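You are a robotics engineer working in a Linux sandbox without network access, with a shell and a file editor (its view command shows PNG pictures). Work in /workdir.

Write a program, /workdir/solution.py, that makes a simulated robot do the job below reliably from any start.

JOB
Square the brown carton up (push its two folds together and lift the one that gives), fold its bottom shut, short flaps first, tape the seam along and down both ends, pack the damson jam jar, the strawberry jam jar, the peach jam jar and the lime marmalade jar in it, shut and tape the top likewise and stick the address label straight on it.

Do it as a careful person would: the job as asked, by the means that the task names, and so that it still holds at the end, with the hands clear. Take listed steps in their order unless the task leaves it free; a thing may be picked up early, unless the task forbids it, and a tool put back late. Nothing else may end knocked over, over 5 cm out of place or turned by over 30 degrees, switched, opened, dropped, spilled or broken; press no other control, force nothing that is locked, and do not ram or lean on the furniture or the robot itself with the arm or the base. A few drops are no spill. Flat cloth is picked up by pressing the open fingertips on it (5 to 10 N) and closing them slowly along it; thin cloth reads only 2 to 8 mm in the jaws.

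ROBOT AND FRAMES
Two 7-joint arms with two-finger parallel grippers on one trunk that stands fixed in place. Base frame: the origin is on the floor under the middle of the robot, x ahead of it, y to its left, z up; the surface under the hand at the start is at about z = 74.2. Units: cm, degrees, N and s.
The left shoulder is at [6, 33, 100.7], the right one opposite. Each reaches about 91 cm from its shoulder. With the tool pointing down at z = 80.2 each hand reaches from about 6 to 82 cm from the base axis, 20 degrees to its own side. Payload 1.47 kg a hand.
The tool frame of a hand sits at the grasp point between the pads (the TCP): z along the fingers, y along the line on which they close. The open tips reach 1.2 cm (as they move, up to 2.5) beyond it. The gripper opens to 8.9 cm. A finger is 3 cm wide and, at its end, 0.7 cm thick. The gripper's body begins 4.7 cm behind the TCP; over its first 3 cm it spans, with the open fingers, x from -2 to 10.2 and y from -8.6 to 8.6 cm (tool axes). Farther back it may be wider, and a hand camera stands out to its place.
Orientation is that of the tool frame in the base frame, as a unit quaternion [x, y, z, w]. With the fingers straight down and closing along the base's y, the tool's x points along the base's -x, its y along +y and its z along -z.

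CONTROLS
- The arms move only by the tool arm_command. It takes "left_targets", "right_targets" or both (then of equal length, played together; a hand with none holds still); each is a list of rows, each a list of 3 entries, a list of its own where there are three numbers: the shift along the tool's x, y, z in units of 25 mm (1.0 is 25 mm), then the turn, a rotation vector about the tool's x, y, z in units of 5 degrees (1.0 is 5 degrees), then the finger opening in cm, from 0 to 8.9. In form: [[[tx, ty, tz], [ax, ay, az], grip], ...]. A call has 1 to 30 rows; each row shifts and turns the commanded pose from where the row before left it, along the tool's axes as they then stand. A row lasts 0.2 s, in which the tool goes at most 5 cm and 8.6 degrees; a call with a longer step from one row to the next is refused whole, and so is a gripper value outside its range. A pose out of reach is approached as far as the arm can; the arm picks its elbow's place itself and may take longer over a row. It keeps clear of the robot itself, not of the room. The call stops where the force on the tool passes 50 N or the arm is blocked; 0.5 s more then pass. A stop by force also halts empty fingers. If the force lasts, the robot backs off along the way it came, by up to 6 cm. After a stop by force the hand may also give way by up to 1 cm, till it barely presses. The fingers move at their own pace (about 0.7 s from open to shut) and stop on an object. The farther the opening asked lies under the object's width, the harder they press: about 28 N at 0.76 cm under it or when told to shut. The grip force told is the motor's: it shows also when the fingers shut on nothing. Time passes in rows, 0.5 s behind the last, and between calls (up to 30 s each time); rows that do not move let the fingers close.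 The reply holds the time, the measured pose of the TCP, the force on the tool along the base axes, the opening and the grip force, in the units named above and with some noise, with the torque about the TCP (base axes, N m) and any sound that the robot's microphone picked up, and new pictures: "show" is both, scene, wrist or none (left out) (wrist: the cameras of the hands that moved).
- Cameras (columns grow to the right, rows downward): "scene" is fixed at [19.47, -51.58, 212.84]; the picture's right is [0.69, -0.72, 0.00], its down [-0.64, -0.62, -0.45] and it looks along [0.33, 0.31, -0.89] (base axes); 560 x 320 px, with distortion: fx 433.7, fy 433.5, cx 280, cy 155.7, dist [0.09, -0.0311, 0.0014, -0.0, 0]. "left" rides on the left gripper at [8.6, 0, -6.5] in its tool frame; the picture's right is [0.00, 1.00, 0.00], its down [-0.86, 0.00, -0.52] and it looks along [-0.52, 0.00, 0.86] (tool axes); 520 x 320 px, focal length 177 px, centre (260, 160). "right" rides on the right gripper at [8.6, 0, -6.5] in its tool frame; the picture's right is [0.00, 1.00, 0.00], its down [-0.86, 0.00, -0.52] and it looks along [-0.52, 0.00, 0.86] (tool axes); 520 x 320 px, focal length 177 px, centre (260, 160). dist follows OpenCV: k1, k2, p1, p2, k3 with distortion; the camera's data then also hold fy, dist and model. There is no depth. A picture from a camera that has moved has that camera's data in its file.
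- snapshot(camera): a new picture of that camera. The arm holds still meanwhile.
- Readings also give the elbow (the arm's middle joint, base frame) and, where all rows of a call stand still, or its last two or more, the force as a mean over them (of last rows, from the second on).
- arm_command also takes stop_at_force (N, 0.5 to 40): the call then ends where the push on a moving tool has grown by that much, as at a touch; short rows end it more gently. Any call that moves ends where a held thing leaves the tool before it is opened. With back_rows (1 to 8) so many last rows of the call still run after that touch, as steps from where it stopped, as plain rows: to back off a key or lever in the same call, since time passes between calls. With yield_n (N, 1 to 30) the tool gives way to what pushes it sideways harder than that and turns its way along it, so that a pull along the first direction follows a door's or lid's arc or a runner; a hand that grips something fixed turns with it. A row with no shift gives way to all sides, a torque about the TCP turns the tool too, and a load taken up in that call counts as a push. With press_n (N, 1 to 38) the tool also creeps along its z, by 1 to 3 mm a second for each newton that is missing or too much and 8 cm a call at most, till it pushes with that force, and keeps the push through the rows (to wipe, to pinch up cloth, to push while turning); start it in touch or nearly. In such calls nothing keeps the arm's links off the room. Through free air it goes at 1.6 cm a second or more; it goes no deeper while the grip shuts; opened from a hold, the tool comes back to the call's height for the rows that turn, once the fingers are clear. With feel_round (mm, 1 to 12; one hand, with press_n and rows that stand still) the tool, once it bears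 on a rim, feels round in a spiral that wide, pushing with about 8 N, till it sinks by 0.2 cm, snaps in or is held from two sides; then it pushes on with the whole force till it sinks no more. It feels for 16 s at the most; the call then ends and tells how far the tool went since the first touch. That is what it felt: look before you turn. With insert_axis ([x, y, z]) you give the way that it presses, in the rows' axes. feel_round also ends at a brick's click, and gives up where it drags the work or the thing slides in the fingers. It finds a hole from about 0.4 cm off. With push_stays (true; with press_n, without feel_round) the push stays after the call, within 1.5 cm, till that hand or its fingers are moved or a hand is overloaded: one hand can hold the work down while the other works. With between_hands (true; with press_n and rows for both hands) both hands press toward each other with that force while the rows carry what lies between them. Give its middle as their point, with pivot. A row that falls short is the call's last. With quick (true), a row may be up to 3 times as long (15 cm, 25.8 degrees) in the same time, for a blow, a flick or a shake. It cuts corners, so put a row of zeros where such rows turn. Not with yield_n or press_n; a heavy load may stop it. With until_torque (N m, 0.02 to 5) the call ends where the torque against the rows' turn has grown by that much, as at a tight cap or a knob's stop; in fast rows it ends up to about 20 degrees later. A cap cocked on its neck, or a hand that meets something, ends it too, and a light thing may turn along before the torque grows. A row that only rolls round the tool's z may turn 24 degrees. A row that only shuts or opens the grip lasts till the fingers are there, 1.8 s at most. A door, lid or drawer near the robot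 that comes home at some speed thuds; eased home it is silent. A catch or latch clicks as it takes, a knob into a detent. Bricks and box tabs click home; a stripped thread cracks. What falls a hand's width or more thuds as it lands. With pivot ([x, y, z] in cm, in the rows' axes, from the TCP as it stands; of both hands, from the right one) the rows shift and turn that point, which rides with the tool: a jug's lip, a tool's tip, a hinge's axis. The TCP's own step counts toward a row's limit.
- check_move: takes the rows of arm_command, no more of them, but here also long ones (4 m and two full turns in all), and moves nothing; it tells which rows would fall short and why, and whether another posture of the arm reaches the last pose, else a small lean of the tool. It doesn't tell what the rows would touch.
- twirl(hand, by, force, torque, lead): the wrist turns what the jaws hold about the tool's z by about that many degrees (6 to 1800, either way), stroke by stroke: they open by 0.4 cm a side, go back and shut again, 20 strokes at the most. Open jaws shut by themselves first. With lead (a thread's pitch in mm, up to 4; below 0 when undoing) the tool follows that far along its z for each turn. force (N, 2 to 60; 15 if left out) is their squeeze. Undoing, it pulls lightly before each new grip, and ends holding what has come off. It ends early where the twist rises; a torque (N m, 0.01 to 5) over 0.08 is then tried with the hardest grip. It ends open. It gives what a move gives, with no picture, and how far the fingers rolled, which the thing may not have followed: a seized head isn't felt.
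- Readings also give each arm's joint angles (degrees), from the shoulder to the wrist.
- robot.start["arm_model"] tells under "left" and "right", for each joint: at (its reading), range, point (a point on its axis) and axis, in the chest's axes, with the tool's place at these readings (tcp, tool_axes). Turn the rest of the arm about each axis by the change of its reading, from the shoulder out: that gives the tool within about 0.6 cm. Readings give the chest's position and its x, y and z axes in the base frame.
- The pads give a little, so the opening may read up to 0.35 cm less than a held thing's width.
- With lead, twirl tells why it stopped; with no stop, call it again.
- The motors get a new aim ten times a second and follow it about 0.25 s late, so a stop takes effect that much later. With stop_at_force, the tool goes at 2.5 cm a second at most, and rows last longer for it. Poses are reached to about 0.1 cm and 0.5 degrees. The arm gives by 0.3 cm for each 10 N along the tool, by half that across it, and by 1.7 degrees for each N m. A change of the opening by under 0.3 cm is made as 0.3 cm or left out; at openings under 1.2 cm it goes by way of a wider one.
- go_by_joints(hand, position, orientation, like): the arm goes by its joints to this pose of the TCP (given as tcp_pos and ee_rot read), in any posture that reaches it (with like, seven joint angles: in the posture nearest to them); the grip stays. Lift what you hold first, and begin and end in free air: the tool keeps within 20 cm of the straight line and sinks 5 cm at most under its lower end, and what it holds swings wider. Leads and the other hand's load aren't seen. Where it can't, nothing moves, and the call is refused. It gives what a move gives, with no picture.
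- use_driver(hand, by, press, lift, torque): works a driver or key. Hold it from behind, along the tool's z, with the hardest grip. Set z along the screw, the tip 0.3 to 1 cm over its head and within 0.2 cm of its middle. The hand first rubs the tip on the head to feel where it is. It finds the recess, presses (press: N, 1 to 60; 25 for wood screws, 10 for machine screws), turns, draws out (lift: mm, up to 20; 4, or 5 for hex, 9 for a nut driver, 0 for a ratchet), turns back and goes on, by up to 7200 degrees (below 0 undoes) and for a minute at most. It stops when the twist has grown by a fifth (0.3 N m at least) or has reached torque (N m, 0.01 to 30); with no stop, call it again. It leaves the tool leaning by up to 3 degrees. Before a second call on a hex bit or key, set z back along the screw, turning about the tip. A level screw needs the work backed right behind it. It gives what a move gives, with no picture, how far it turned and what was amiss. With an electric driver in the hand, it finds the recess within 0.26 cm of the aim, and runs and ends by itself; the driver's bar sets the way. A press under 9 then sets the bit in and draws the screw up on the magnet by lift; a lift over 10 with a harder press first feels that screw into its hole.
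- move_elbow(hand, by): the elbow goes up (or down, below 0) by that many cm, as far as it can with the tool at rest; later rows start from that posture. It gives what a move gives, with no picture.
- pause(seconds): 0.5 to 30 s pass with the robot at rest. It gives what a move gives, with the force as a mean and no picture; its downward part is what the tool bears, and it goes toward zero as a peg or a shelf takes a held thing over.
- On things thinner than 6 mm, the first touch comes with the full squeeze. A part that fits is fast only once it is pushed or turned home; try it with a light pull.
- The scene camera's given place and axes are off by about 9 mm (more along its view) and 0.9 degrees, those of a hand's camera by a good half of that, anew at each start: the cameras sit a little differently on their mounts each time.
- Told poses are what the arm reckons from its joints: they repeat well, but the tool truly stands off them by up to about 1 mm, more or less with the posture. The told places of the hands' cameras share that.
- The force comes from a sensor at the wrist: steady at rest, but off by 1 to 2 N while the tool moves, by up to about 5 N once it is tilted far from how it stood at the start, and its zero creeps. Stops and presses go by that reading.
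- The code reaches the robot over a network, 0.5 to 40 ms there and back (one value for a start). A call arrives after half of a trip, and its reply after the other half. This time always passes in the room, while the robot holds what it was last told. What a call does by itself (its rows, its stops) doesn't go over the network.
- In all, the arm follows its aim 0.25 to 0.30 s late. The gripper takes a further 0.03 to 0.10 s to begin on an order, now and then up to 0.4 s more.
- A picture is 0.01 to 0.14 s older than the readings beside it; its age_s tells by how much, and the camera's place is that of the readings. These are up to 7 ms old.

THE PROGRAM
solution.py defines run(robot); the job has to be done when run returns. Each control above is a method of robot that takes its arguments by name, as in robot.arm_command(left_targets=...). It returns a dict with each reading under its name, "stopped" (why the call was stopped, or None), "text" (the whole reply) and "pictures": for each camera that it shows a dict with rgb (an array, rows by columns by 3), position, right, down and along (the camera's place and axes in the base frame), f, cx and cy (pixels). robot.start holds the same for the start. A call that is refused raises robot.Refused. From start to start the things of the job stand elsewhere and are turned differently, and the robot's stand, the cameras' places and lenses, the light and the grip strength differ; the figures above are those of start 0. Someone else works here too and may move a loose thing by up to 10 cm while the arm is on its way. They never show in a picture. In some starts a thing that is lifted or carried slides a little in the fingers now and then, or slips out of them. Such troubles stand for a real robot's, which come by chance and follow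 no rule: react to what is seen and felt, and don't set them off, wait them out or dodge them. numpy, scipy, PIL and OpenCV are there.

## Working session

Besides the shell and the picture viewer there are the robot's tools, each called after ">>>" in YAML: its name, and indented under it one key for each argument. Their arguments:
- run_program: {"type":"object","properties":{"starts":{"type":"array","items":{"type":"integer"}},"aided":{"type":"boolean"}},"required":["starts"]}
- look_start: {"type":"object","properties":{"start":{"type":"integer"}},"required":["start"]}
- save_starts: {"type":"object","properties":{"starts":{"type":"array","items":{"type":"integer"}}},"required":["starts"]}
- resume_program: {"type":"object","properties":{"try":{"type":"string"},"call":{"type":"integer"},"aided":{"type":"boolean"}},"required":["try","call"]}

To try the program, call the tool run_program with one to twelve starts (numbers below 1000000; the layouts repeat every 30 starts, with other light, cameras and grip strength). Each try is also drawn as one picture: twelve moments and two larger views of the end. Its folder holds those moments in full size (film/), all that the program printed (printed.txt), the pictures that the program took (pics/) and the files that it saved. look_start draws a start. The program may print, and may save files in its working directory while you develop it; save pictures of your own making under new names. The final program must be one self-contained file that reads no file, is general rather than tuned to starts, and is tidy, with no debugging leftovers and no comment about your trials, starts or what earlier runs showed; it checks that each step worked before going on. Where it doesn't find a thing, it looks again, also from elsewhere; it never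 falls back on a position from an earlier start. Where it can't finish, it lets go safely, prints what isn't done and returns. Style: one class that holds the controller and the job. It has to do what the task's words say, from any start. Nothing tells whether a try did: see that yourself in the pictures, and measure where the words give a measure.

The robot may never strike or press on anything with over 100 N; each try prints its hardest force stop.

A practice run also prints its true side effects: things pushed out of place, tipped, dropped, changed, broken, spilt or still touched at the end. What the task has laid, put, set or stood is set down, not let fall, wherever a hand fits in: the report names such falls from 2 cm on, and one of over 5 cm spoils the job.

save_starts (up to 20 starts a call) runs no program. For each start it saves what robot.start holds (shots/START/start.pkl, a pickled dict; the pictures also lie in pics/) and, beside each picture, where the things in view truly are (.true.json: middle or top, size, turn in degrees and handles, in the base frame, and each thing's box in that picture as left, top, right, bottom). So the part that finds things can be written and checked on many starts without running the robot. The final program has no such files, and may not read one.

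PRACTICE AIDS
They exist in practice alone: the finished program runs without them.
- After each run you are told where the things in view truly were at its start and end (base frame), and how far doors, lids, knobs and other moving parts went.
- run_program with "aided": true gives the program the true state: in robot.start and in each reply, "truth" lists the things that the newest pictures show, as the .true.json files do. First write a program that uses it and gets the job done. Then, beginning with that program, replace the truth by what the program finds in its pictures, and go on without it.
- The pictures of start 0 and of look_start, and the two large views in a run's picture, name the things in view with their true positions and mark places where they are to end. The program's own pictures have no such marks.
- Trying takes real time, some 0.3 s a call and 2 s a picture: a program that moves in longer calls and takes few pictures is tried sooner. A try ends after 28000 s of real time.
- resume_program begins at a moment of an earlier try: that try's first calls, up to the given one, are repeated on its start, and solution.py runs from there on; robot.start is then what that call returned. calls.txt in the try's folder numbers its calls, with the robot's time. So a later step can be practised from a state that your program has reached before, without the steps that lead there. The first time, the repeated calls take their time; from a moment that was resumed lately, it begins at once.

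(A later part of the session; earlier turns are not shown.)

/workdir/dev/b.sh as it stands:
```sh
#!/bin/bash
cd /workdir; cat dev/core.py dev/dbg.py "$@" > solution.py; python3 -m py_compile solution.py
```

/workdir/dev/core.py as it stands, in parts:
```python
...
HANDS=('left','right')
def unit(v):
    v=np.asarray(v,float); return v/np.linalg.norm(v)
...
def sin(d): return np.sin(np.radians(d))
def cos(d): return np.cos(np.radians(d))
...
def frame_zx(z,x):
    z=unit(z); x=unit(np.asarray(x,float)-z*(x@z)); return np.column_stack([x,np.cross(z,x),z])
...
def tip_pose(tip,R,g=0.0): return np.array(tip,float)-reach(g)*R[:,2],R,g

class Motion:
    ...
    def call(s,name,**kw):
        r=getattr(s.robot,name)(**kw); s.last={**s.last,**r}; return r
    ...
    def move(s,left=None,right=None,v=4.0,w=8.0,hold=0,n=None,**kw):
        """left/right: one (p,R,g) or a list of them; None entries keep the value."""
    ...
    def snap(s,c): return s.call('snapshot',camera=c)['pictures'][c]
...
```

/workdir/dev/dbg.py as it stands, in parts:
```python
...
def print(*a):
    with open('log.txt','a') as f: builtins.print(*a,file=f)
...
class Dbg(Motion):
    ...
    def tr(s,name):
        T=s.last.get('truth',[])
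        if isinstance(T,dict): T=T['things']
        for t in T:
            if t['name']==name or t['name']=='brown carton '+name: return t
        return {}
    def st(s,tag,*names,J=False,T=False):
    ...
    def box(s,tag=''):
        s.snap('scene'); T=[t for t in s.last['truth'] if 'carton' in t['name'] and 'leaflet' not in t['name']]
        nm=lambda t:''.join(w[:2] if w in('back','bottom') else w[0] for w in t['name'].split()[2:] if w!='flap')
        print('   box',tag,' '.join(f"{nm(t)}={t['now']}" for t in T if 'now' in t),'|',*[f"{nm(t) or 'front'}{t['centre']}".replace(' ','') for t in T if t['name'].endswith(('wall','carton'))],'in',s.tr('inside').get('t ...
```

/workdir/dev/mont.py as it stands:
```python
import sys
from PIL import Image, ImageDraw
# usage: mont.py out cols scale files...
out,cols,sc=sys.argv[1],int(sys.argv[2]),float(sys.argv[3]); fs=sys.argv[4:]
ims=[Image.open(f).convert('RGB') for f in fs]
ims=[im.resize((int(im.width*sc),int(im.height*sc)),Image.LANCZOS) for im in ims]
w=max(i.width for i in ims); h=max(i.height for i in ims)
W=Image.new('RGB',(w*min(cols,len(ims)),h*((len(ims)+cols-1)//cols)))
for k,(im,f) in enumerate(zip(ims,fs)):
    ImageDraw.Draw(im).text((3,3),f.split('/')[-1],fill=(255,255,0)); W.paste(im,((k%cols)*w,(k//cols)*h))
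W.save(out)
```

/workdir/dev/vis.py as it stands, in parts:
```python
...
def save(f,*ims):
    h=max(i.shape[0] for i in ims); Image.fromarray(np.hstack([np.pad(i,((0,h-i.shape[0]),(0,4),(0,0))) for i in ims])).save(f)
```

View /workdir/v/a.png

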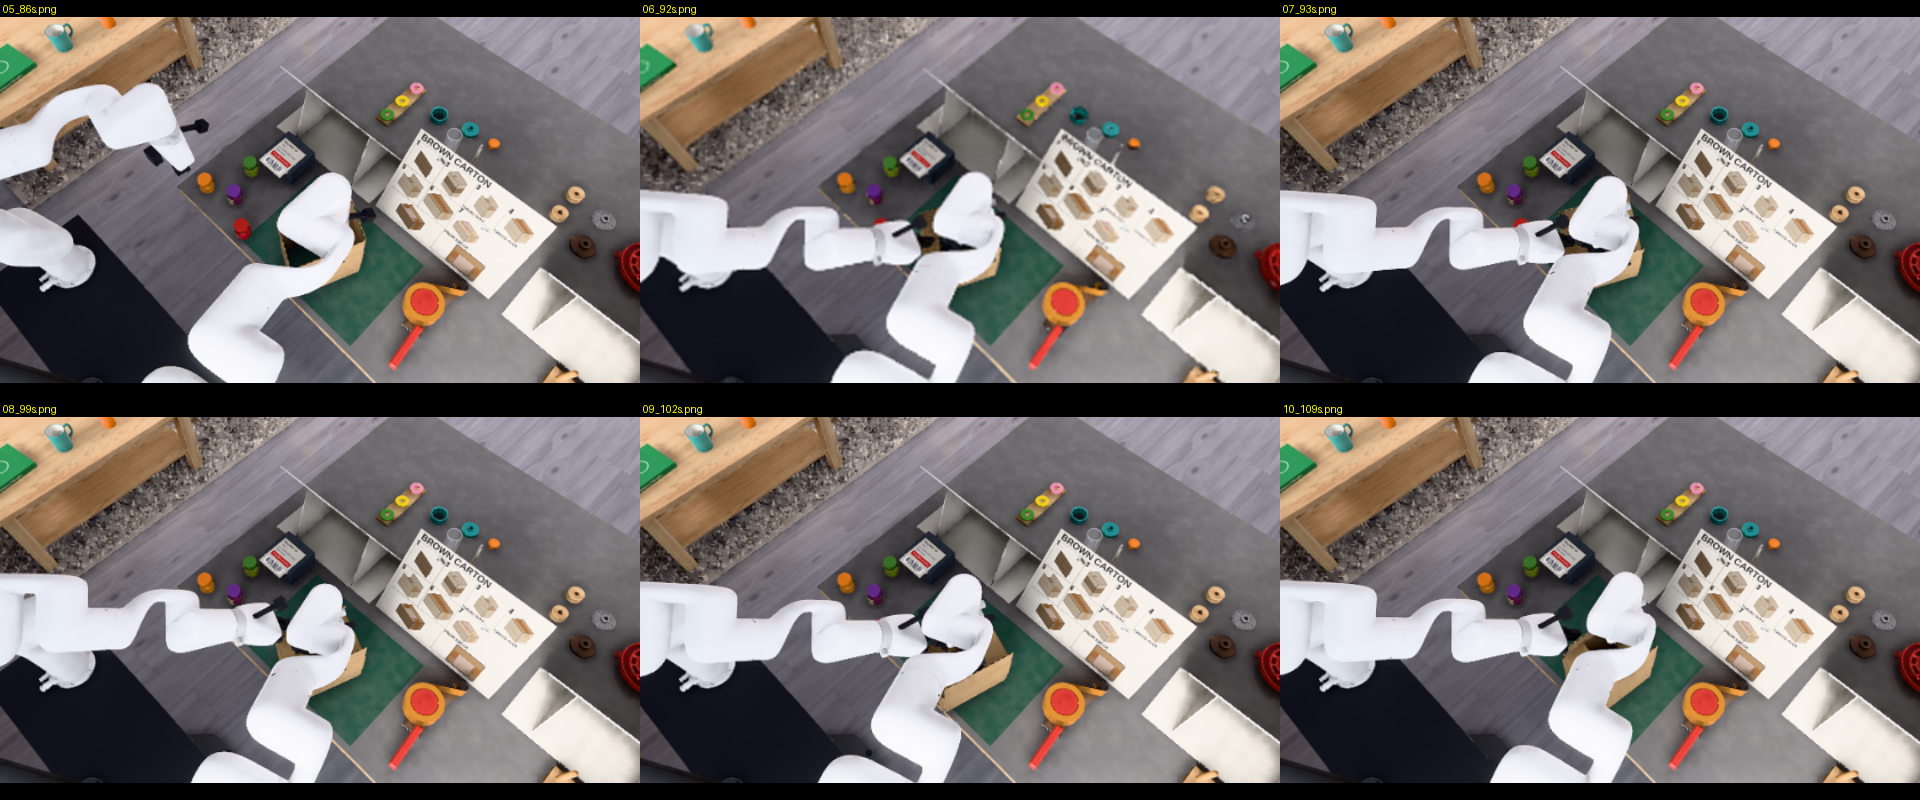

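```bash
cd /workdir; cat dev/e6.py; echo; cat dev/e7.py; for r in 014 015 016; do echo $r; cut -c1-200 runs/${r}_start0/log.txt | head -40; ls runs/${r}_start0/pics/*.png | tr '\n' ' '; done; ls runs/00[4-6]_start0/pics/*.png
```

```text
def run(robot):
    b=Dbg(robot)
    yaw=5; G=rot(Z,yaw); u,w=G[:,0],G[:,1]; c=np.array([63.4,-48.3,76.9])
    grip=c-4.2*u-1.74*w; R0=G@NEUTRAL
    b.move(left=([40,15,105],NEUTRAL,0),right=(grip+Z*20,R0,6.5)); b.move(right=(grip,R0,6.5),v=2); b.move(right=(None,None,0),n=5); b.st('grip',T=True)
    roller=R0.T@(c+14.1*u-5*w-grip); print('roller in tool',roller)
    b.shift('right',Z*28); b.st('lift',T=True)
    def gun(at,phi):
        R=rot(Y,-phi)@frame_zx(Y,-Z); return np.array(at)-R@roller,R
    b.move(right=gun([68,-25,86],0),w=6); b.st('hang',J=True,T=True)
    b.move(left=(*b.eye_pose(np.array([60,-9,90.]),[62,-25,72],-Z),0)); b.st('eye',J=True)
    b.move(right=gun([68,-25,78],0),show='both')
    b.move(right=gun([68,-25,75.5],0),stop_at_force=5,show='both'); b.st('touch',T=True); b.snap('left')
    print([ (t['name'],t.get('centre')) for t in b.last['truth'] if 'carton' not in t['name']] if isinstance(b.last['truth'],list) else b.last['truth'])
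    z=(b.cmd['right'][0]+b.cmd['right'][1]@roller)[2]; print('z',z)
    for x in (67,66,65,63,61,59,57):
        r=b.move(right=gun([x,-25,z-0.2],0),v=0.7); b.st('roll',T=True); print(r.get('sound'),[l for l in r['text'].split('\n') if 'ound' in l])
    b.snap('left'); b.snap('right')
    for phi in (-15,-25,-32,-38):
        r=b.move(right=gun([57,-25,z-0.2],phi),w=3); b.st('tip %d'%phi,T=True); print([l for l in r['text'].split('\n') if 'ound' in l])
    b.snap('left')
    for dz in (1,2,4):
        r=b.move(right=gun([57,-25,z+dz],-38),v=0.7); b.st('up',T=True); print([l for l in r['text'].split('\n') if 'ound' in l])
    b.snap('left'); b.snap('scene')


def run(robot):
    b=Dbg(robot); roller=np.array([18.6,3.26,0])
    def gun(at,phi,psi=0):
        R=rot(X,psi)@rot(Y,-phi)@frame_zx(Y,-Z); return np.array(at)-R@roller,R
    def S(tag): print(tag,r1(b.pose('right')[0]),b.last['right_contact_force'],b.last['right_torque'],[l for l in b.last['text'].split('\n') if 'ound' in l])
    b.snap('scene'); print(b.tr('red tape gun')); b.snap('right')
    b.move(left=(*b.eye_pose(np.array([48,-21,92.]),[68,-25,85],-Z),0)); b.snap('left')
    b.move(left=(*b.eye_pose(np.array([58,-9,92.]),[62,-25,72],-Z),0))
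    for phi,psi,dz,xs in((0,-5,0.5,(69,57)),(-25,-5,0.4,(69,57)),(25,-5,0.4,(69,57)),(0,-10,0.4,(69,57)),(0,-5,0.4,(57,69))):
        b.move(right=gun([xs[0],-25,79.5],phi,psi)); S('free')
        b.move(right=gun([xs[0],-25,75],phi,psi),stop_at_force=4); S('touch')
        b.shift('right',-dz*Z,hold=4); S('press')
        b.shift('right',(xs[1]-xs[0])*X/2,v=0.6); S('half')
        b.shift('right',(xs[1]-xs[0])*X/2,v=0.6); S('end')
        b.shift('right',3*Z,v=1); S('up'); b.snap('left'); print(b.tr('red tape gun'))
014
3 grip L [40.0,15.0,102.6] F [-0.1,0.2,0.2] w0.0 T [-0.04,-0.02,0.01] R [60.7,-50.4,75.6] F [1.9,0.6,10.7] w6.8 T [0.05,0.0,0.02]
roller in tool [17.3   3.26  0.  ]
  !! 4 stopped in row 3 (right hand): the held thing left the tool; the commanded pose is now the measured one [] [[18.8, 34.1, -43.3, 100.7, 27.3, 56.2, -40.1]]
4 lift L [40.0,15.0,102.6] F [-0.2,0.2,0.2] w0.0 T [-0.04,-0.04,0.0] R [60.3,-50.3,82.4] F [0.1,-0.2,0.0] w0.0 T [0.02,0.02,0.0]
6 hang L [40.0,15.0,102.5] F [-0.2,0.1,0.1] w0.0 T [-0.02,-0.03,-0.01] [10,-19,15,121,5,76,23] R [71.3,-22.6,103.3] F [1.1,-0.2,0.6] w0.0 T [-0.13,0.01,0.16] [-9,53,-12,62,92,109,63]
  !! 7 stopped in row 21 (left hand): the arm was blocked (hand on something outside); the commanded pose is now the measured one [] [[16.5, 44.3, 7.5, 109.1, 116.5, 67.1, -144.3]]
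7 eye L [56.7,-10.5,81.7] F [0.0,-0.8,0.7] w0.0 [16,44,7,109,116,67,-144] R [71.3,-22.6,103.3] F [1.2,-0.2,0.8] w0.0 [-9,53,-12,62,91,109,63]
9 touch L [56.7,-10.5,81.7] F [-0.1,-0.8,0.7] w0.0 T [0.11,0.02,0.04] R [71.3,-22.5,92.8] F [1.1,-0.2,0.8] w0.0 T [-0.14,0.0,0.16]
[('damson jam jar', [53.3, 15.9, 77.1]), ('strawberry jam jar', [47.0, 5.7, 77.2]), ('peach jam jar', [49.5, 25.4, 77.1]), ('lime marmalade jar', [63.3, 19.9, 77.1]), ('address label', [71.0, 13.0, 81
z 75.5
11 roll L [56.7,-10.5,81.7] F [-0.1,-0.9,0.8] w0.0 T [0.13,0.02,0.03] R [70.3,-22.6,92.7] F [0.9,-0.1,1.0] w0.0 T [-0.17,0.0,0.13]
None []
12 roll L [56.7,-10.5,81.7] F [-0.1,-0.8,0.7] w0.0 T [0.12,0.02,0.04] R [69.3,-22.5,92.6] F [1.2,-0.2,0.9] w0.0 T [-0.17,0.0,0.18]
None []
13 roll L [56.7,-10.6,81.7] F [-0.1,-0.9,0.7] w0.0 T [0.12,0.02,0.03] R [68.3,-22.6,92.6] F [0.8,-0.6,0.3] w0.0 T [-0.07,0.01,0.13]
None []
14 roll L [56.7,-10.5,81.7] F [-0.1,-0.8,0.8] w0.0 T [0.12,0.02,0.04] R [66.3,-22.5,92.6] F [1.1,-0.3,0.9] w0.0 T [-0.16,0.0,0.17]
None []
15 roll L [56.7,-10.5,81.7] F [-0.1,-0.8,0.7] w0.0 T [0.12,0.02,0.04] R [64.2,-22.5,92.6] F [1.1,-0.3,0.9] w0.0 T [-0.16,0.0,0.17]
None []
16 roll L [56.7,-10.5,81.7] F [-0.1,-0.7,0.9] w0.0 T [0.14,0.03,0.04] R [62.3,-22.5,92.6] F [1.4,-0.4,1.3] w0.0 T [-0.22,0.0,0.2]
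None []
17 roll L [56.7,-10.5,81.7] F [-0.1,-0.7,0.8] w0.0 T [0.13,0.02,0.04] R [60.2,-22.5,92.6] F [1.5,-0.4,1.2] w0.0 T [-0.19,0.0,0.22]
None []
20 tip -15 L [56.7,-10.5,81.7] F [-0.2,-0.7,0.7] w0.0 T [0.12,0.02,0.06] R [64.7,-22.5,91.2] F [0.7,-0.1,0.5] w0.0 T [-0.11,0.0,0.11]
[]
21 tip -25 L [56.7,-10.5,81.7] F [-0.1,-0.7,0.9] w0.0 T [0.14,0.02,0.03] R [67.2,-22.5,89.7] F [1.3,-0.5,1.1] w0.0 T [-0.19,0.0,0.19]
[]
22 tip -32 L [56.7,-10.5,81.7] F [-0.1,-0.6,0.7] w0.0 T [0.11,0.01,0.03] R [68.9,-22.6,88.2] F [1.0,-0.1,0.8] w0.0 T [-0.15,0.01,0.16]
[]
23 tip -38 L [56.7,-10.5,81.7] F [-0.1,-0.7,0.7] w0.0 T [0.12,0.02,0.04] R [70.2,-22.5,87.0] F [0.8,-0.6,1.0] w0.0 T [-0.19,0.0,0.13]
[]
25 up L [56.7,-10.5,81.7] F [-0.1,-0.8,0.8] w0.0 T [0.13,0.02,0.03] R [70.2,-22.5,88.2] F [1.1,-0.4,0.9] w0.0 T [-0.16,-0.01,0.16]
[]
26 up L [56.7,-10.5,81.7] F [0.0,-0.6,0.7] w0.0 T [0.11,0.01,0.03] R [70.2,-22.6,89.1] F [1.1,-0.2,0.7] w0.0 T [-0.12,0.0,0.17]
[]
27 up L [56.7,-10.5,81.7] F [-0.1,-0.8,0.8] w0.0 T [0.13,0.01,0.04] R [70.2,-22.6,91.2] F [1.3,-0.4,1.0] w0.0 T [-0.18,0.0,0.19]
[]
clock: 45.7
left_tcp_pos: [56.21, -8.1, 81.87]
runs/014_start0/pics/000_left.png runs/014_start0/pics/000_right.png runs/014_start0/pics/000_scene.png runs/014_start0/pics/012_right.png runs/014_start0/pics/012_scene.png runs/014_start0/pics/013_right.png runs/014_start0/pics/013_scene.png runs/014_start0/pics/014_left.png runs/014_start0/pics/023_left.png runs/014_start0/pics/024_right.png runs/014_start0/pics/030_left.png runs/014_start0/pics/035_left.png runs/014_start0/pics/036_scene.png 015
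3 grip L [40.0,15.0,102.5] F [-0.1,0.1,0.0] w0.0 T [-0.02,-0.02,-0.01] R [59.3,-50.4,74.5] F [-1.0,0.8,2.0] w2.2 T [0.1,0.08,0.04]
roller in tool [18.3   3.26  0.  ]
4 lift L [40.0,15.0,102.5] F [0.2,0.2,0.1] w0.0 T [-0.03,0.02,0.0] R [59.3,-50.3,102.4] F [0.1,-0.3,-4.3] w2.2 T [-0.07,0.25,-0.01]
6 hang L [40.0,15.0,102.5] F [-0.1,0.0,0.1] w0.0 T [0.0,-0.02,0.0] [10,-18,15,121,5,76,23] R [71.3,-22.7,104.4] F [0.9,-0.5,-3.0] w2.2 T [-0.27,0.07,0.13] [-7,53,-17,62,95,111,64]
7 eye L [60.7,-15.0,79.1] F [-0.4,-0.8,0.3] w0.0 [10,53,23,90,95,42,-144] R [71.3,-22.6,104.3] F [1.1,-0.3,-3.3] w2.2 [-7,53,-17,62,95,111,64]
9 touch L [60.8,-15.0,79.1] F [-0.2,-0.7,0.6] w0.0 T [0.12,0.0,0.03] R [71.3,-22.5,95.3] F [1.1,-0.1,-1.8] w2.2 T [-0.19,0.14,0.18]
[('strawberry jam jar', [47.0, 5.7, 77.2]), ('peach jam jar', [49.5, 25.4, 77.1]), ('lime marmalade jar', [63.3, 19.9, 77.1]), ('address label', [71.0, 13.0, 81.5]), ('red tape gun', [73.0, -23.8, 90.
z 77.0
11 roll L [60.8,-15.0,79.1] F [-0.1,-0.6,0.6] w0.0 T [0.12,-0.01,0.03] R [70.3,-22.6,95.3] F [2.2,-0.4,2.5] w2.2 T [-0.07,0.12,0.2]
None []
12 roll L [60.8,-15.0,79.1] F [-0.2,-0.6,0.6] w0.0 T [0.12,-0.01,0.04] R [69.2,-22.6,95.3] F [2.1,0.0,3.7] w2.2 T [-0.03,0.18,0.21]
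None []
13 roll L [60.8,-15.0,79.1] F [-0.1,-0.6,0.6] w0.0 T [0.1,0.0,0.02] R [68.2,-22.6,95.3] F [1.8,-0.1,3.5] w2.2 T [0.03,0.15,0.12]
None []
14 roll L [60.8,-15.0,79.1] F [-0.1,-0.7,0.5] w0.0 T [0.11,-0.01,0.02] R [66.2,-22.6,95.3] F [1.2,0.0,4.2] w2.2 T [0.0,0.2,0.06]
None []
15 roll L [60.8,-15.0,79.1] F [-0.1,-0.7,0.6] w0.0 T [0.1,0.0,0.03] R [64.2,-22.6,95.3] F [1.9,-0.2,4.1] w2.2 T [0.0,0.17,0.14]
None []
16 roll L [60.8,-15.0,79.1] F [-0.1,-0.5,0.6] w0.0 T [0.11,-0.01,0.02] R [62.2,-22.6,95.3] F [1.6,-0.5,4.2] w2.2 T [-0.03,0.2,0.12]
None []
17 roll L [60.8,-15.0,79.1] F [-0.2,-0.6,0.6] w0.0 T [0.12,0.0,0.04] R [60.2,-22.6,95.3] F [1.8,-0.4,3.9] w2.2 T [-0.01,0.2,0.15]
None []
20 tip -15 L [60.8,-15.0,79.1] F [0.0,-0.7,0.6] w0.0 T [0.12,0.01,0.01] R [64.8,-22.6,93.7] F [0.3,-0.5,2.6] w2.2 T [-0.09,0.6,0.19]
[]
21 tip -25 L [60.8,-15.0,79.1] F [0.1,-0.5,0.6] w0.0 T [0.11,0.01,0.0] R [67.6,-22.6,92.0] F [1.5,-0.5,-0.3] w2.2 T [-0.18,0.25,0.21]
[]
22 tip -32 L [60.8,-15.0,79.1] F [-0.1,-0.5,0.7] w0.0 T [0.12,0.01,0.02] R [69.4,-22.6,90.6] F [1.4,-0.4,0.5] w2.2 T [-0.22,0.3,0.2]
[]
23 tip -38 L [60.8,-15.0,79.1] F [-0.2,-0.5,0.7] w0.0 T [0.12,0.0,0.03] R [70.7,-22.6,89.2] F [1.4,0.0,0.6] w2.2 T [-0.15,0.39,0.22]
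[]
25 up L [60.8,-15.0,79.1] F [-0.1,-0.6,0.6] w0.0 T [0.11,0.0,0.03] R [70.8,-22.7,90.4] F [0.9,-0.1,-3.4] w2.2 T [-0.19,-0.1,0.13]
[]
26 up L [60.8,-15.0,79.1] F [-0.1,-0.5,0.7] w0.0 T [0.12,0.01,0.03] R [70.7,-22.6,91.4] F [1.5,0.3,-3.2] w2.2 T [-0.19,-0.1,0.23]
[]
27 up L [60.8,-15.0,79.1] F [-0.1,-0.6,0.6] w0.0 T [0.11,0.01,0.02] R [70.8,-22.6,93.4] F [1.1,-0.2,-3.2] w2.2 T [-0.24,-0.11,0.18]
[]
runs/015_start0/pics/000_left.png runs/015_start0/pics/000_right.png runs/015_start0/pics/000_scene.png runs/015_start0/pics/012_right.png runs/015_start0/pics/012_scene.png runs/015_start0/pics/013_right.png runs/015_start0/pics/013_scene.png runs/015_start0/pics/014_left.png runs/015_start0/pics/023_left.png runs/015_start0/pics/024_right.png runs/015_start0/pics/030_left.png runs/015_start0/pics/035_left.png runs/015_start0/pics/036_scene.png 016
{'name': 'red tape gun', 'centre': [73.0, -24.0, 99.7], 'size': [30.7, 12.5, 5.8], 'yaw': 90.0, 'tilt': 105, 'foot_top_z': [84.1, 115.3], 'handles': [[71.3, -26.4, 108.7]]}
  !! 3  ['left hand out of reach, approached as far as the arm can: row 22 (row 22: the arm is stretched; short by 0.4 cm and 3.0 degrees)'] [[52.6, 102.7, 54.8, 30.9, 7.4, -72.8, -60.1]]
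free [72.3, -23.3, 98.1] [1.3, -0.2, -2.8] [-0.22, 0.09, 0.18] []
touch [72.3, -23.2, 95.5] [1.4, -0.6, -1.9] [-0.12, 0.16, 0.21] []
press [72.3, -23.3, 95.5] [1.3, -0.5, 4.5] [-0.13, 0.34, 0.19] []
half [66.3, -23.3, 95.5] [1.7, -0.6, 5.7] [-0.1, 0.2, 0.1] []
end [60.4, -23.3, 95.5] [1.5, -0.9, 7.1] [-0.19, 0.22, 0.09] []
up [60.3, -23.3, 98.0] [0.9, -0.3, -3.7] [-0.13, 0.1, 0.14] []
{'name': 'red tape gun', 'centre': [62.0, -22.6, 93.2], 'size': [30.7, 12.5, 5.8], 'yaw': 91.0, 'tilt': 100, 'foot_top_z': [77.6, 108.9], 'handles': [[60.3, -24.2, 102.5]]}
  !! 13  ['right hand out of reach, approached as far as the arm can: row 5 (row 5: the arm is stretched; short by 3.4 cm and 4.0 degrees)'] [[-11.4, 81.1, -12.2, 22.8, 93.6, 104.4, 95.3]]
free [76.5, -23.7, 95.4] [0.8, -0.5, -3.6] [-0.15, -0.01, 0.12] []
  !! 14  ['right hand out of reach, approached as far as the arm can: row 1 (row 1: the arm is stretched; short by 2.9 cm and 2.0 degrees)'] [[-10.8, 79.6, -13.1, 25.7, 94.3, 104.6, 94.3]]
touch [76.4, -23.7, 95.3] [1.0, 0.0, -3.6] [-0.16, -0.02, 0.15] []
press [76.5, -23.8, 94.9] [1.0, -0.3, -3.5] [-0.17, 0.0, 0.15] []
half [70.5, -23.8, 94.9] [1.0, -0.8, -3.1] [-0.23, -0.01, 0.16] []
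end [64.5, -23.7, 95.1] [0.8, 0.5, -3.3] [-0.18, -0.01, 0.12] []
up [64.5, -23.7, 97.9] [1.2, -0.4, -3.4] [-0.18, 0.0, 0.19] []
{'name': 'red tape gun', 'centre': [64.5, -23.0, 92.9], 'size': [30.7, 12.5, 5.8], 'yaw': 152.0, 'tilt': 99, 'foot_top_z': [76.1, 109.7], 'handles': [[66.1, -24.6, 102.1]]}
free [64.2, -23.4, 97.8] [1.3, -0.3, -3.2] [-0.2, 0.22, 0.19] []
touch [64.2, -23.4, 95.1] [0.9, -0.3, -1.5] [-0.14, 0.08, 0.12] []
press [64.3, -23.4, 95.0] [0.1, -0.7, 3.7] [-0.13, 0.0, 0.13] []
half [58.2, -23.4, 95.0] [1.9, -0.5, 3.7] [-0.08, -0.34, 0.15] []
end [52.3, -23.3, 95.1] [1.8, -0.8, 3.5] [-0.16, -0.28, 0.14] []
up [52.2, -23.4, 97.9] [1.0, -0.4, -3.2] [-0.21, 0.21, 0.15] []
{'name': 'red tape gun', 'centre': [55.8, -22.6, 94.3], 'size': [30.7, 12.5, 5.8], 'yaw': 23.0, 'tilt': 98, 'foot_top_z': [77.5, 111.1], 'handles': [[50.3, -24.3, 101.9]]}
free [72.3, -21.7, 97.8] [0.8, -0.3, -3.4] [-0.16, 0.12, 0.14] []
touch [72.2, -21.8, 95.5] [1.0, -0.5, -1.8] [-0.18, 0.19, 0.16] []
press [72.3, -21.7, 95.5] [1.2, -0.9, 3.4] [-0.2, 0.3, 0.16] []
half [66.3, -21.7, 95.5] [1.8, -0.5, 4.7] [-0.23, 0.21, 0.17] []
end [60.4, -21.8, 95.5] [1.7, -0.8, 5.3] [-0.29, 0.2, 0.13] []
up [60.2, -21.8, 98.0] [0.7, -0.2, -3.5] [-0.14, 0.11, 0.11] []
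{'name': 'red tape gun', 'centre': [61.9, -21.6, 93.3], 'size': [30.7, 12.5, 5.8], 'yaw': 102.0, 'tilt': 93, 'foot_top_z': [77.7, 108.8], 'handles': [[60.2, -22.2, 102.6]]}
free [60.3, -23.4, 98.0] [0.7, -0.2, -2.8] [-0.24, 0.1, 0.11] []
touch [60.3, -23.4, 95.5] [0.8, -0.1, -1.2] [-0.2, 0.19, 0.15] []
press [60.3, -23.4, 95.5] [0.9, -0.8, 5.2] [-0.21, 0.37, 0.16] []
half [66.2, -23.3, 95.5] [0.0, -0.8, 4.4] [-0.18, 0.54, 0.15] []
end [72.2, -23.4, 95.4] [0.2, -0.8, 4.3] [-0.22, 0.51, 0.15] []
up [72.3, -23.4, 98.1] [1.0, -0.4, -3.6] [-0.15, 0.09, 0.16] []
{'name': 'red tape gun', 'centre': [74.0, -22.8, 93.4], 'size': [30.7, 12.5, 5.8], 'yaw': 92.0, 'tilt': 98, 'foot_top_z': [77.8, 109.0], 'handles': [[72.3, -24.1, 102.7]]}
runs/016_start0/pics/013_scene.png runs/016_start0/pics/014_right.png runs/016_start0/pics/017_left.png runs/016_start0/pics/027_left.png runs/016_start0/pics/036_left.png runs/016_start0/pics/045_left.png runs/016_start0/pics/054_left.png runs/016_start0/pics/063_left.png runs/004_start0/pics/000_left.png
runs/004_start0/pics/000_right.png
runs/004_start0/pics/000_scene.png
runs/004_start0/pics/004_right.png
runs/004_start0/pics/007_right.png
runs/004_start0/pics/009_right.png
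runs/004_start0/pics/011_right.png
runs/004_start0/pics/014_right.png
runs/004_start0/pics/016_right.png
runs/004_start0/pics/018_right.png
runs/004_start0/pics/021_right.png
runs/004_start0/pics/025_left.png
runs/004_start0/pics/026_scene.png
runs/005_start0/pics/000_left.png
runs/005_start0/pics/000_right.png
runs/005_start0/pics/000_scene.png
runs/005_start0/pics/002_right.png
runs/005_start0/pics/006_right.png
runs/005_start0/pics/008_right.png
runs/005_start0/pics/011_right.png
runs/005_start0/pics/018_left.png
runs/005_start0/pics/021_left.png
runs/005_start0/pics/023_left.png
runs/005_start0/pics/024_scene.png
runs/006_start0/pics/000_left.png
runs/006_start0/pics/000_right.png
runs/006_start0/pics/000_scene.png
runs/006_start0/pics/004_right.png
runs/006_start0/pics/006_right.png
runs/006_start0/pics/008_right.png
runs/006_start0/pics/010_right.png
runs/006_start0/pics/013_right.png
runs/006_start0/pics/015_right.png
runs/006_start0/pics/020_right.png
runs/006_start0/pics/023_left.png
runs/006_start0/pics/025_left.png
runs/006_start0/pics/027_left.png
runs/006_start0/pics/030_left.png
runs/006_start0/pics/032_left.png
runs/006_start0/pics/035_left.png
runs/006_start0/pics/037_left.png
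runs/006_start0/pics/038_scene.png
```

```bash
cd /workdir; python3 dev/mont.py v/a.png 3 1.25 runs/016_start0/pics/014_right.png runs/016_start0/pics/017_left.png runs/016_start0/pics/027_left.png runs/015_start0/pics/023_left.png runs/005_start0/pics/018_left.png runs/005_start0/pics/021_left.png runs/005_start0/pics/023_left.png runs/004_start0/pics/007_right.png runs/004_start0/pics/009_right.png
```

```text
(no output)
```

View /workdir/v/a.png

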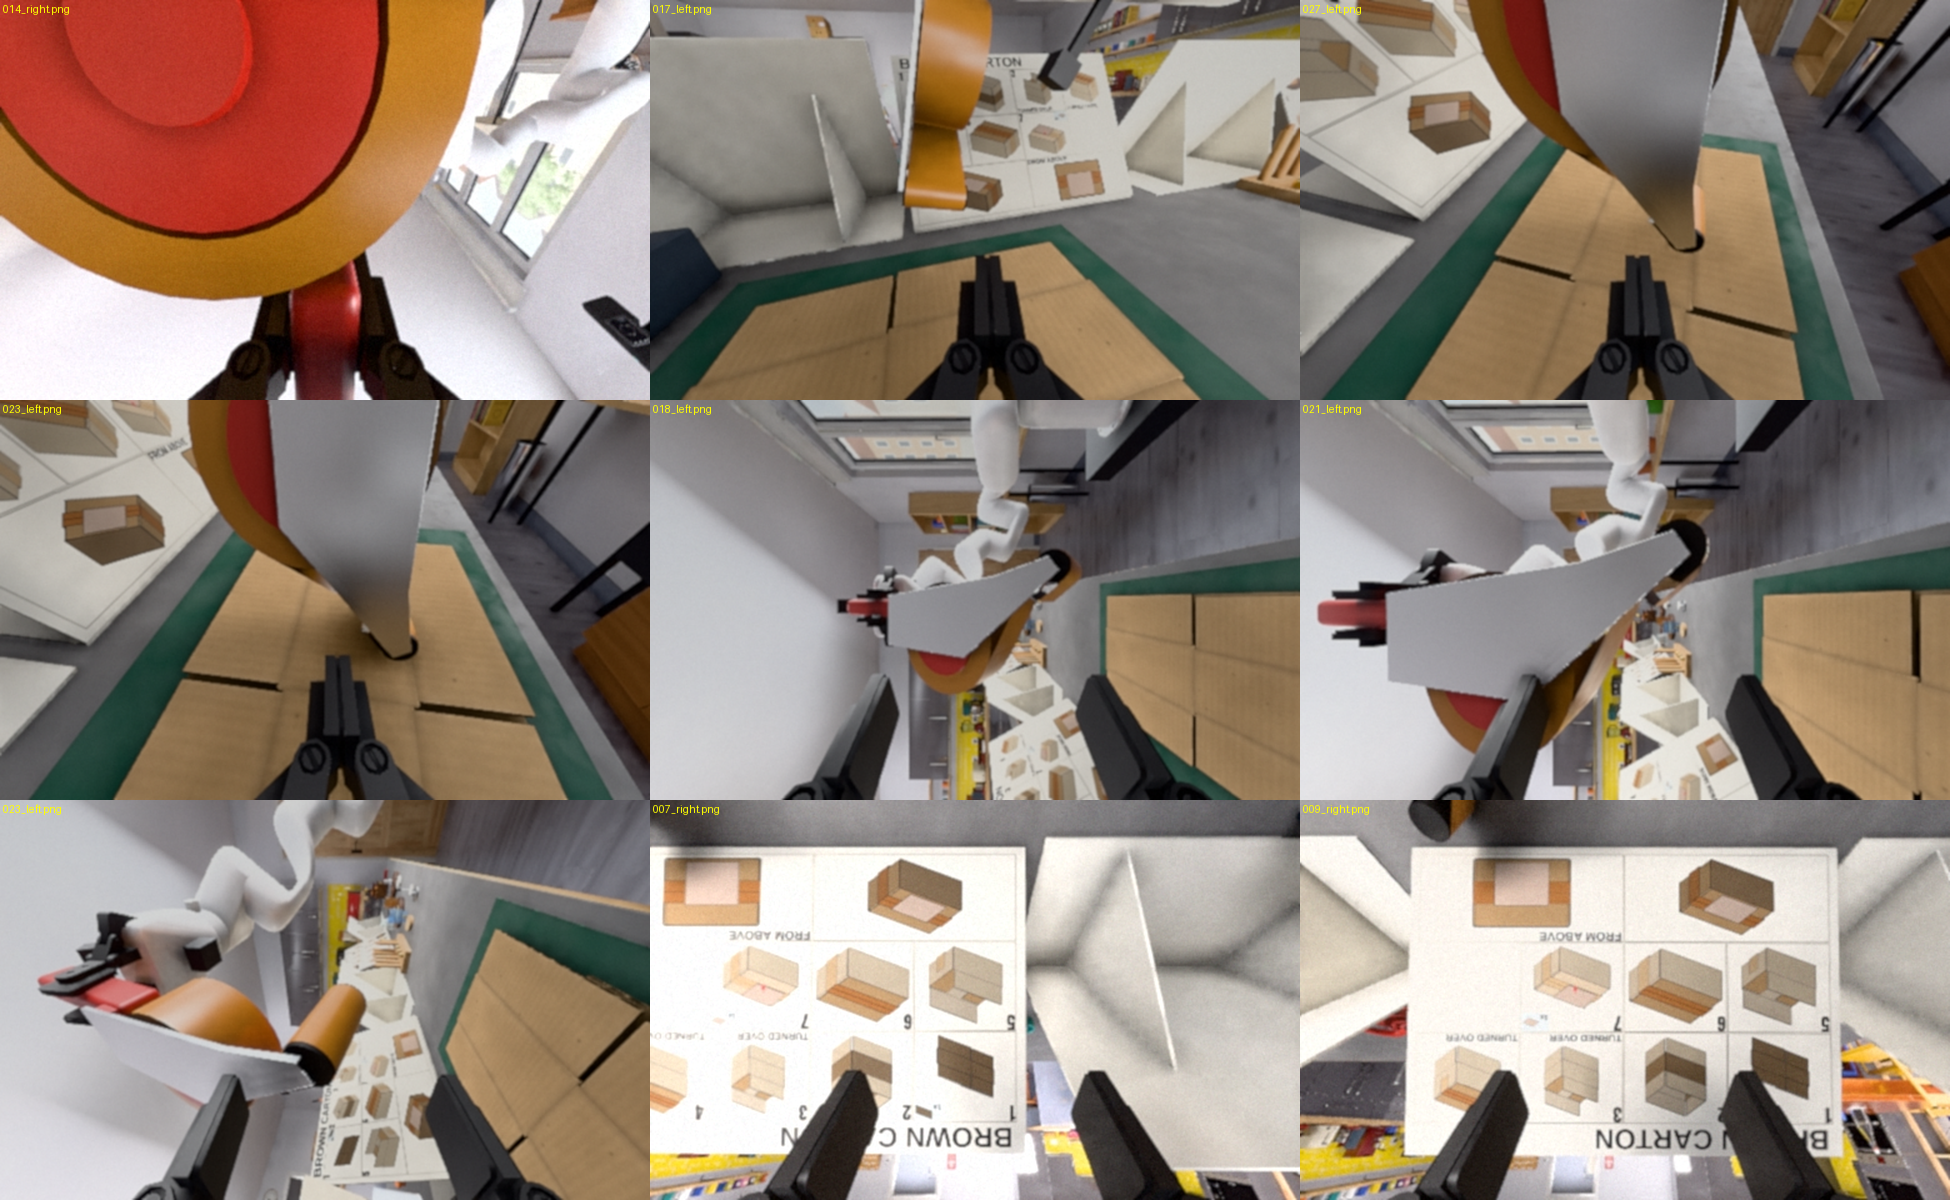

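```bash
cd /workdir; python3 - <<'E'
from PIL import Image
a=Image.open('runs/004_start0/pics/009_right.png').crop((90,35,440,290)).rotate(180).resize((1050,765),Image.LANCZOS)
b=Image.open('runs/005_start0/pics/021_left.png').crop((200,70,360,270)).resize((612,765),Image.LANCZOS)
W=Image.new('RGB',(1662,765)); W.paste(a,(0,0)); W.paste(b,(1050,0)); W.save('v/a.png')
E
python3 dev/mont.py v/b.png 3 1.25 runs/006_start0/pics/02[357]_left.png runs/006_start0/pics/03[025]_left.png
```

```text
(no output)
```

View /workdir/v/a.png

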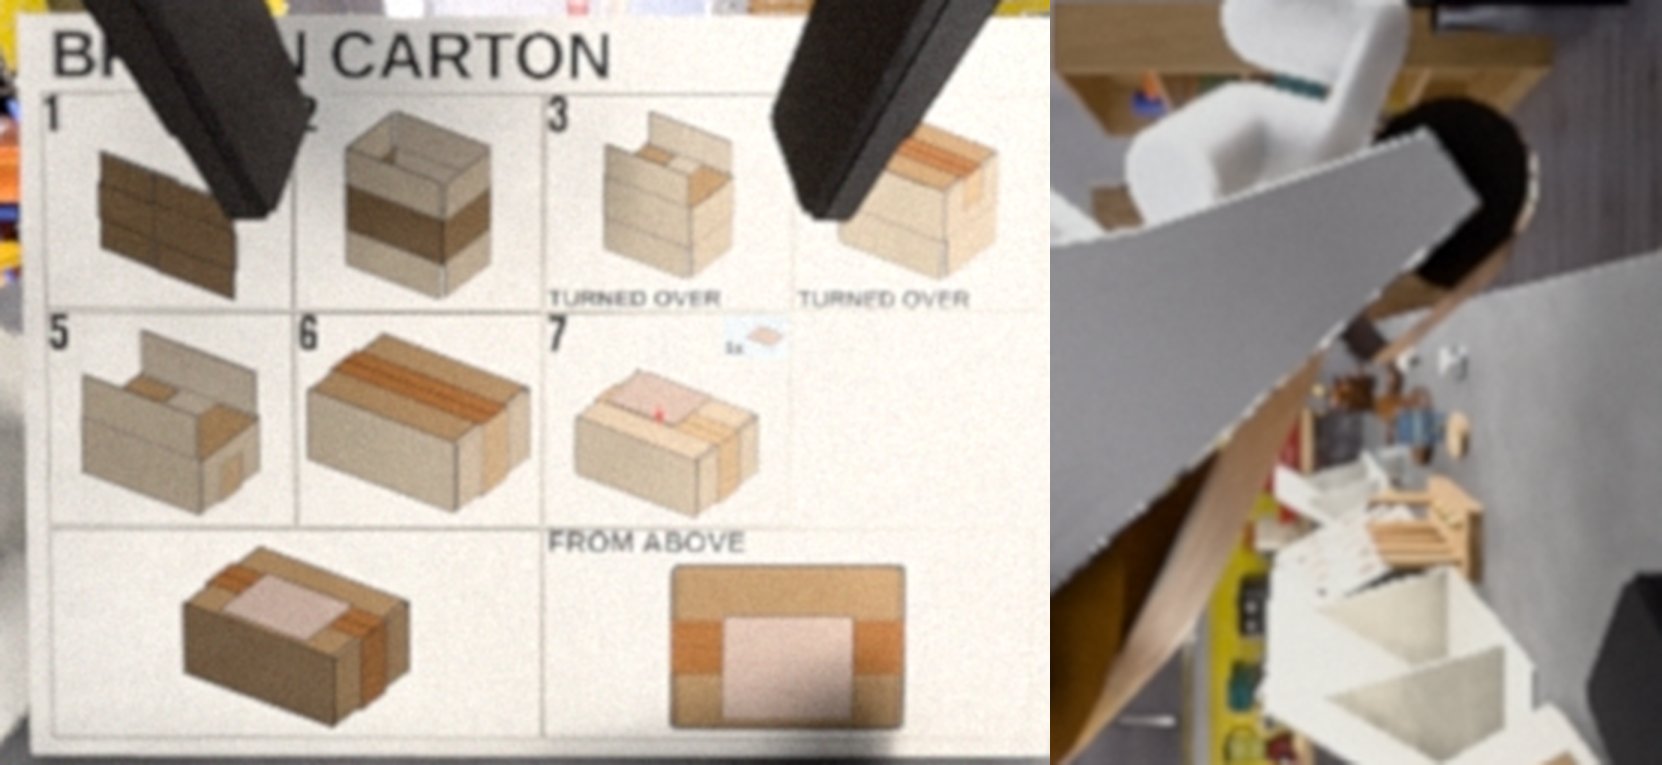

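View /workdir/v/b.png

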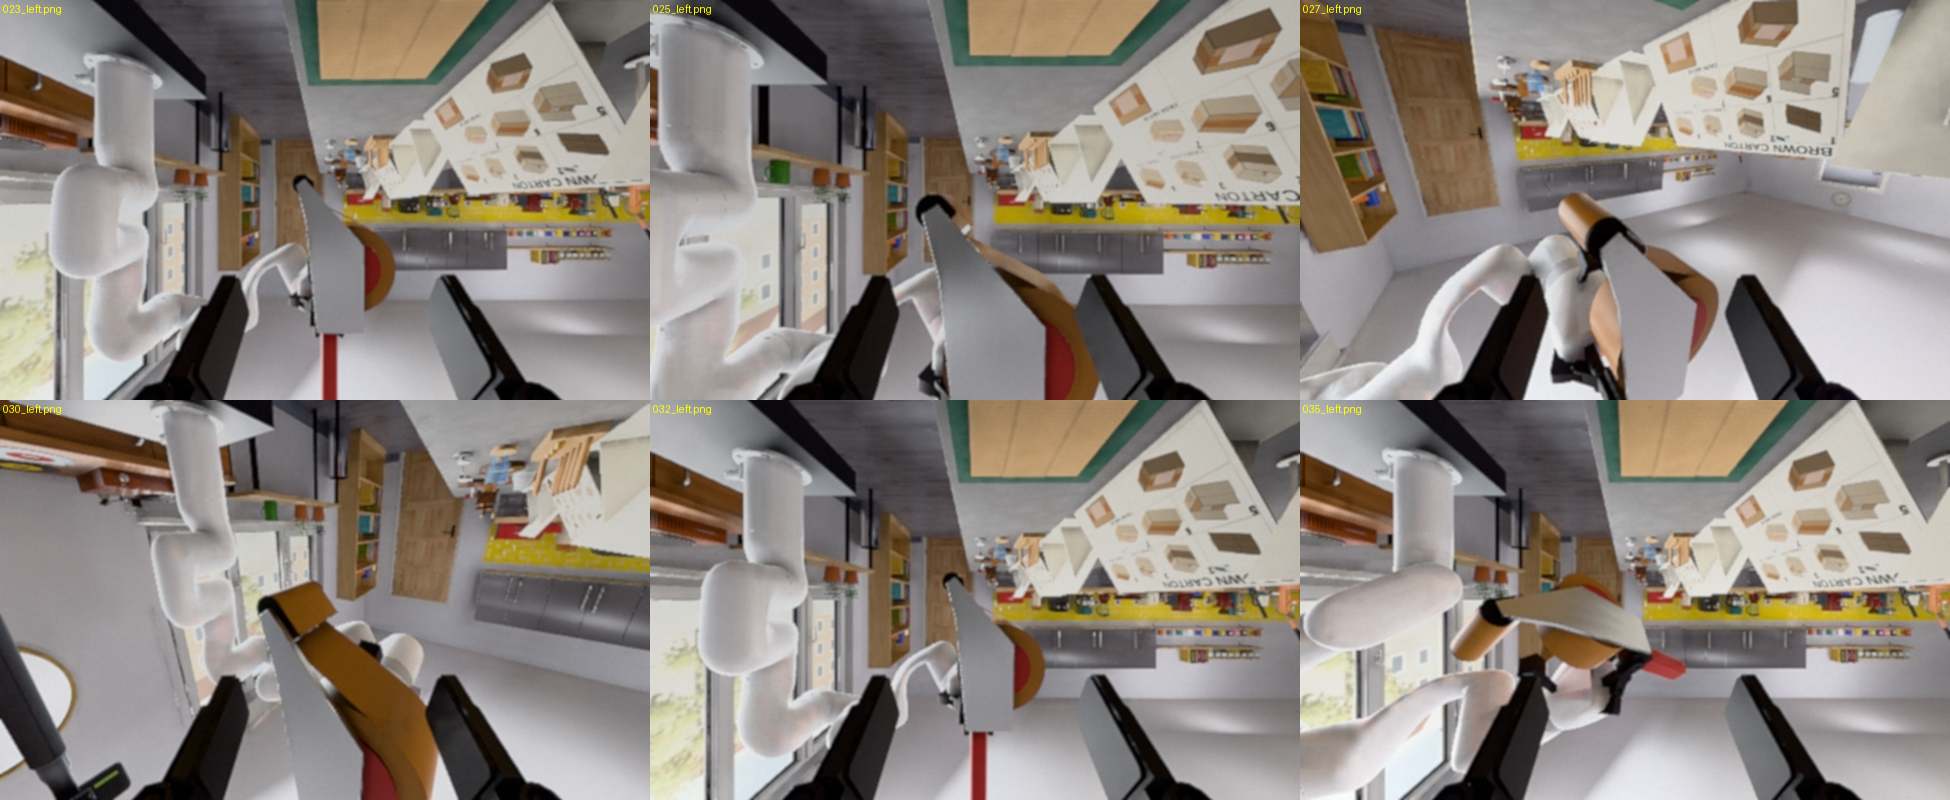

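```bash
cd /workdir
cat > dev/e14.py <<'E'
SIDE={'left':1,'right':-1}
def up(P,dz): return (P[0]+dz*Z,)+tuple(P[1:])
def centre(b):
    b.snap('scene'); l,r=np.array(b.tr('left wall')['centre']),np.array(b.tr('right wall')['centre']); return (l+r)/2,unit(l-r)
def push(c,out,half,hz,phi,tilt,r=5.0):
    R=frame_zx(-sin(tilt)*out-cos(tilt)*Z,out)
    d=cos(phi)*Z-sin(phi)*out; n=cos(phi)*out+sin(phi)*Z
    return tip_pose(c+out*half+hz*Z+r*d+n*(0.38+1.5*abs(n@R[:,0])),R,0)
def run(robot):
    b=Dbg(robot); c,a=centre(b); print(c,a)
    P=lambda h,phi:push(c,SIDE[h]*a,10,4.2,phi,np.interp(phi,[0,120],[35,15]))
    def go(phis,**k): b.move(**{h:[P(h,p) for p in phis] for h in HANDS},**k)
    b.move(**{h:[up(P(h,-20),10),P(h,-20)] for h in HANDS}); b.st('ready',J=True)
    for phis in((0,15),(30,),(45,),(60,),(75,),(90,)):
        go(phis,v=1.2,hold=2); b.st('short %d'%phis[-1]); b.box()
    for top,dw in((90,0.5),(90,10),(110,0.5),(110,15)):
        go(np.linspace(60,top,4),v=1.2); b.call('pause',seconds=dw); b.st('held %d'%top); b.box()
        b.move(**{h:up(P(h,top),5) for h in HANDS},v=1.2); b.box('released')
    b.call('pause',seconds=20); b.box('later')
    b.move(**{h:up(P(h,90),14) for h in HANDS})
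E
dev/b.sh dev/e14.py
```

```text
(no output)
```

>>> resume_program:
  try: "025_start0"
  call: 42
  aided: true

```text
start 0: the program ran to its end; ended at 146 s after 37 calls; force stops 0; side effects: none; picture: runs/026_start0/film.png
truly, at the start (base frame, cm): brown carton middle [60.0, -11.0, 74.4], turned -90.0 degrees; damson jam jar middle [53.1, 16.0, 77.1], turned -117.0 degrees; brown carton inside top [56.0, -11.0, 81.5], turned -90.0 degrees; strawberry jam jar middle [47.0, 5.7, 77.2], turned 133.0 degrees; peach jam jar middle [49.5, 25.4, 77.1], turned 138.0 degrees; lime marmalade jar middle [63.3, 19.9, 77.1], turned 174.0 degrees; address label middle [71.0, 13.0, 81.5], turned -90.0 degrees; brown carton left bottom flap middle [52.3, -8.0, 75.0], turned to 0.0 degrees (shut 90.0, open 0.0); brown carton front bottom flap middle [51.9, -11.0, 74.4], turned to 0.0 degrees (shut 90.0, open 0.0); brown carton back bottom flap middle [51.9, -25.0, 75.3], turned to 0.0 degrees (shut 90.0, open 0.0); brown carton left wall middle [60.0, -8.0, 75.0], turned to 2.0 degrees (shut 90.0, open 0.0); brown carton back wall middle [60.0, -25.0, 75.3], turned to 178.0 degrees (shut 90.0, open 0.0); brown carton left top flap middle [67.7, -8.0, 75.0], turned to 0.0 degrees (shut 90.0, open 0.0); brown carton front top flap middle [68.1, -11.0, 74.4], turned to 0.0 degrees (shut 90.0, open 0.0); brown carton back top flap middle [68.1, -25.0, 75.3], turned to 0.0 degrees (shut 90.0, open 0.0)
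truly, at the end (base frame, cm): brown carton middle [48.4, -15.1, 85.8], turned -88.0 degrees; damson jam jar middle [53.1, 16.0, 77.1], turned -117.0 degrees; brown carton inside top [55.6, -14.8, 89.8], turned -88.0 degrees; strawberry jam jar middle [47.0, 5.6, 77.2], turned 131.0 degrees; peach jam jar middle [49.5, 25.4, 77.1], turned 138.0 degrees; lime marmalade jar middle [63.3, 19.9, 77.1], turned 174.0 degrees; address label middle [71.0, 13.0, 81.5], turned -90.0 degrees; brown carton left bottom flap middle [55.3, -8.0, 91.7], turned to 61.1 degrees (shut 90.0, open 0.0); brown carton right bottom flap middle [55.9, -22.1, 91.8], turned to 60.9 degrees (shut 90.0, open 0.0); brown carton back bottom flap middle [62.8, -14.9, 94.0], turned to 0.0 degrees (shut 90.0, open 0.0); brown carton front bottom flap middle [48.4, -15.1, 94.0], turned to 0.1 degrees (shut 90.0, open 0.0); brown carton left wall middle [55.2, -4.8, 85.8], turned to 88.4 degrees (shut 90.0, open 0.0); brown carton right wall middle [55.9, -25.2, 85.8], turned to 88.4 degrees (shut 90.0, open 0.0); brown carton back wall middle [62.8, -14.9, 85.8], turned to 91.6 degrees (shut 90.0, open 0.0); brown carton left top flap middle [55.2, -4.8, 78.1], turned to -0.0 degrees (shut 90.0, open 0.0); brown carton right top flap middle [55.9, -25.2, 78.1], turned to -0.0 degrees (shut 90.0, open 0.0)
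truly, parts that move: brown carton left bottom flap turns from 90 (shut) to 0 (open) degrees: 0 at the start, 0 to 102.9 on the way, 61.1 at the end; brown carton front bottom flap turns from 90 (shut) to 0 (open) degrees: 0 at the start, 0 to 0.1 on the way, 0.1 at the end; brown carton back bottom flap turns from 90 (shut) to 0 (open) degrees: 0 at the start, 0 to 0 on the way, 0 at the end; brown carton left wall turns from 90 (shut) to 0 (open) degrees: 2 at the start, 2 to 91.6 on the way, 88.4 at the end; brown carton back wall turns from 90 (shut) to 0 (open) degrees: 178 at the start, 88.4 to 178 on the way, 91.6 at the end; brown carton left top flap turns from 90 (shut) to 0 (open) degrees: 0 at the start, 0 to 0 on the way, -0 at the end; brown carton front top flap turns from 90 (shut) to 0 (open) degrees: 0 at the start, 0 to 0 on the way, 0 at the end; brown carton back top flap turns from 90 (shut) to 0 (open) degrees: 0 at the start, -0.1 to 0.1 on the way, -0.1 at the end
```

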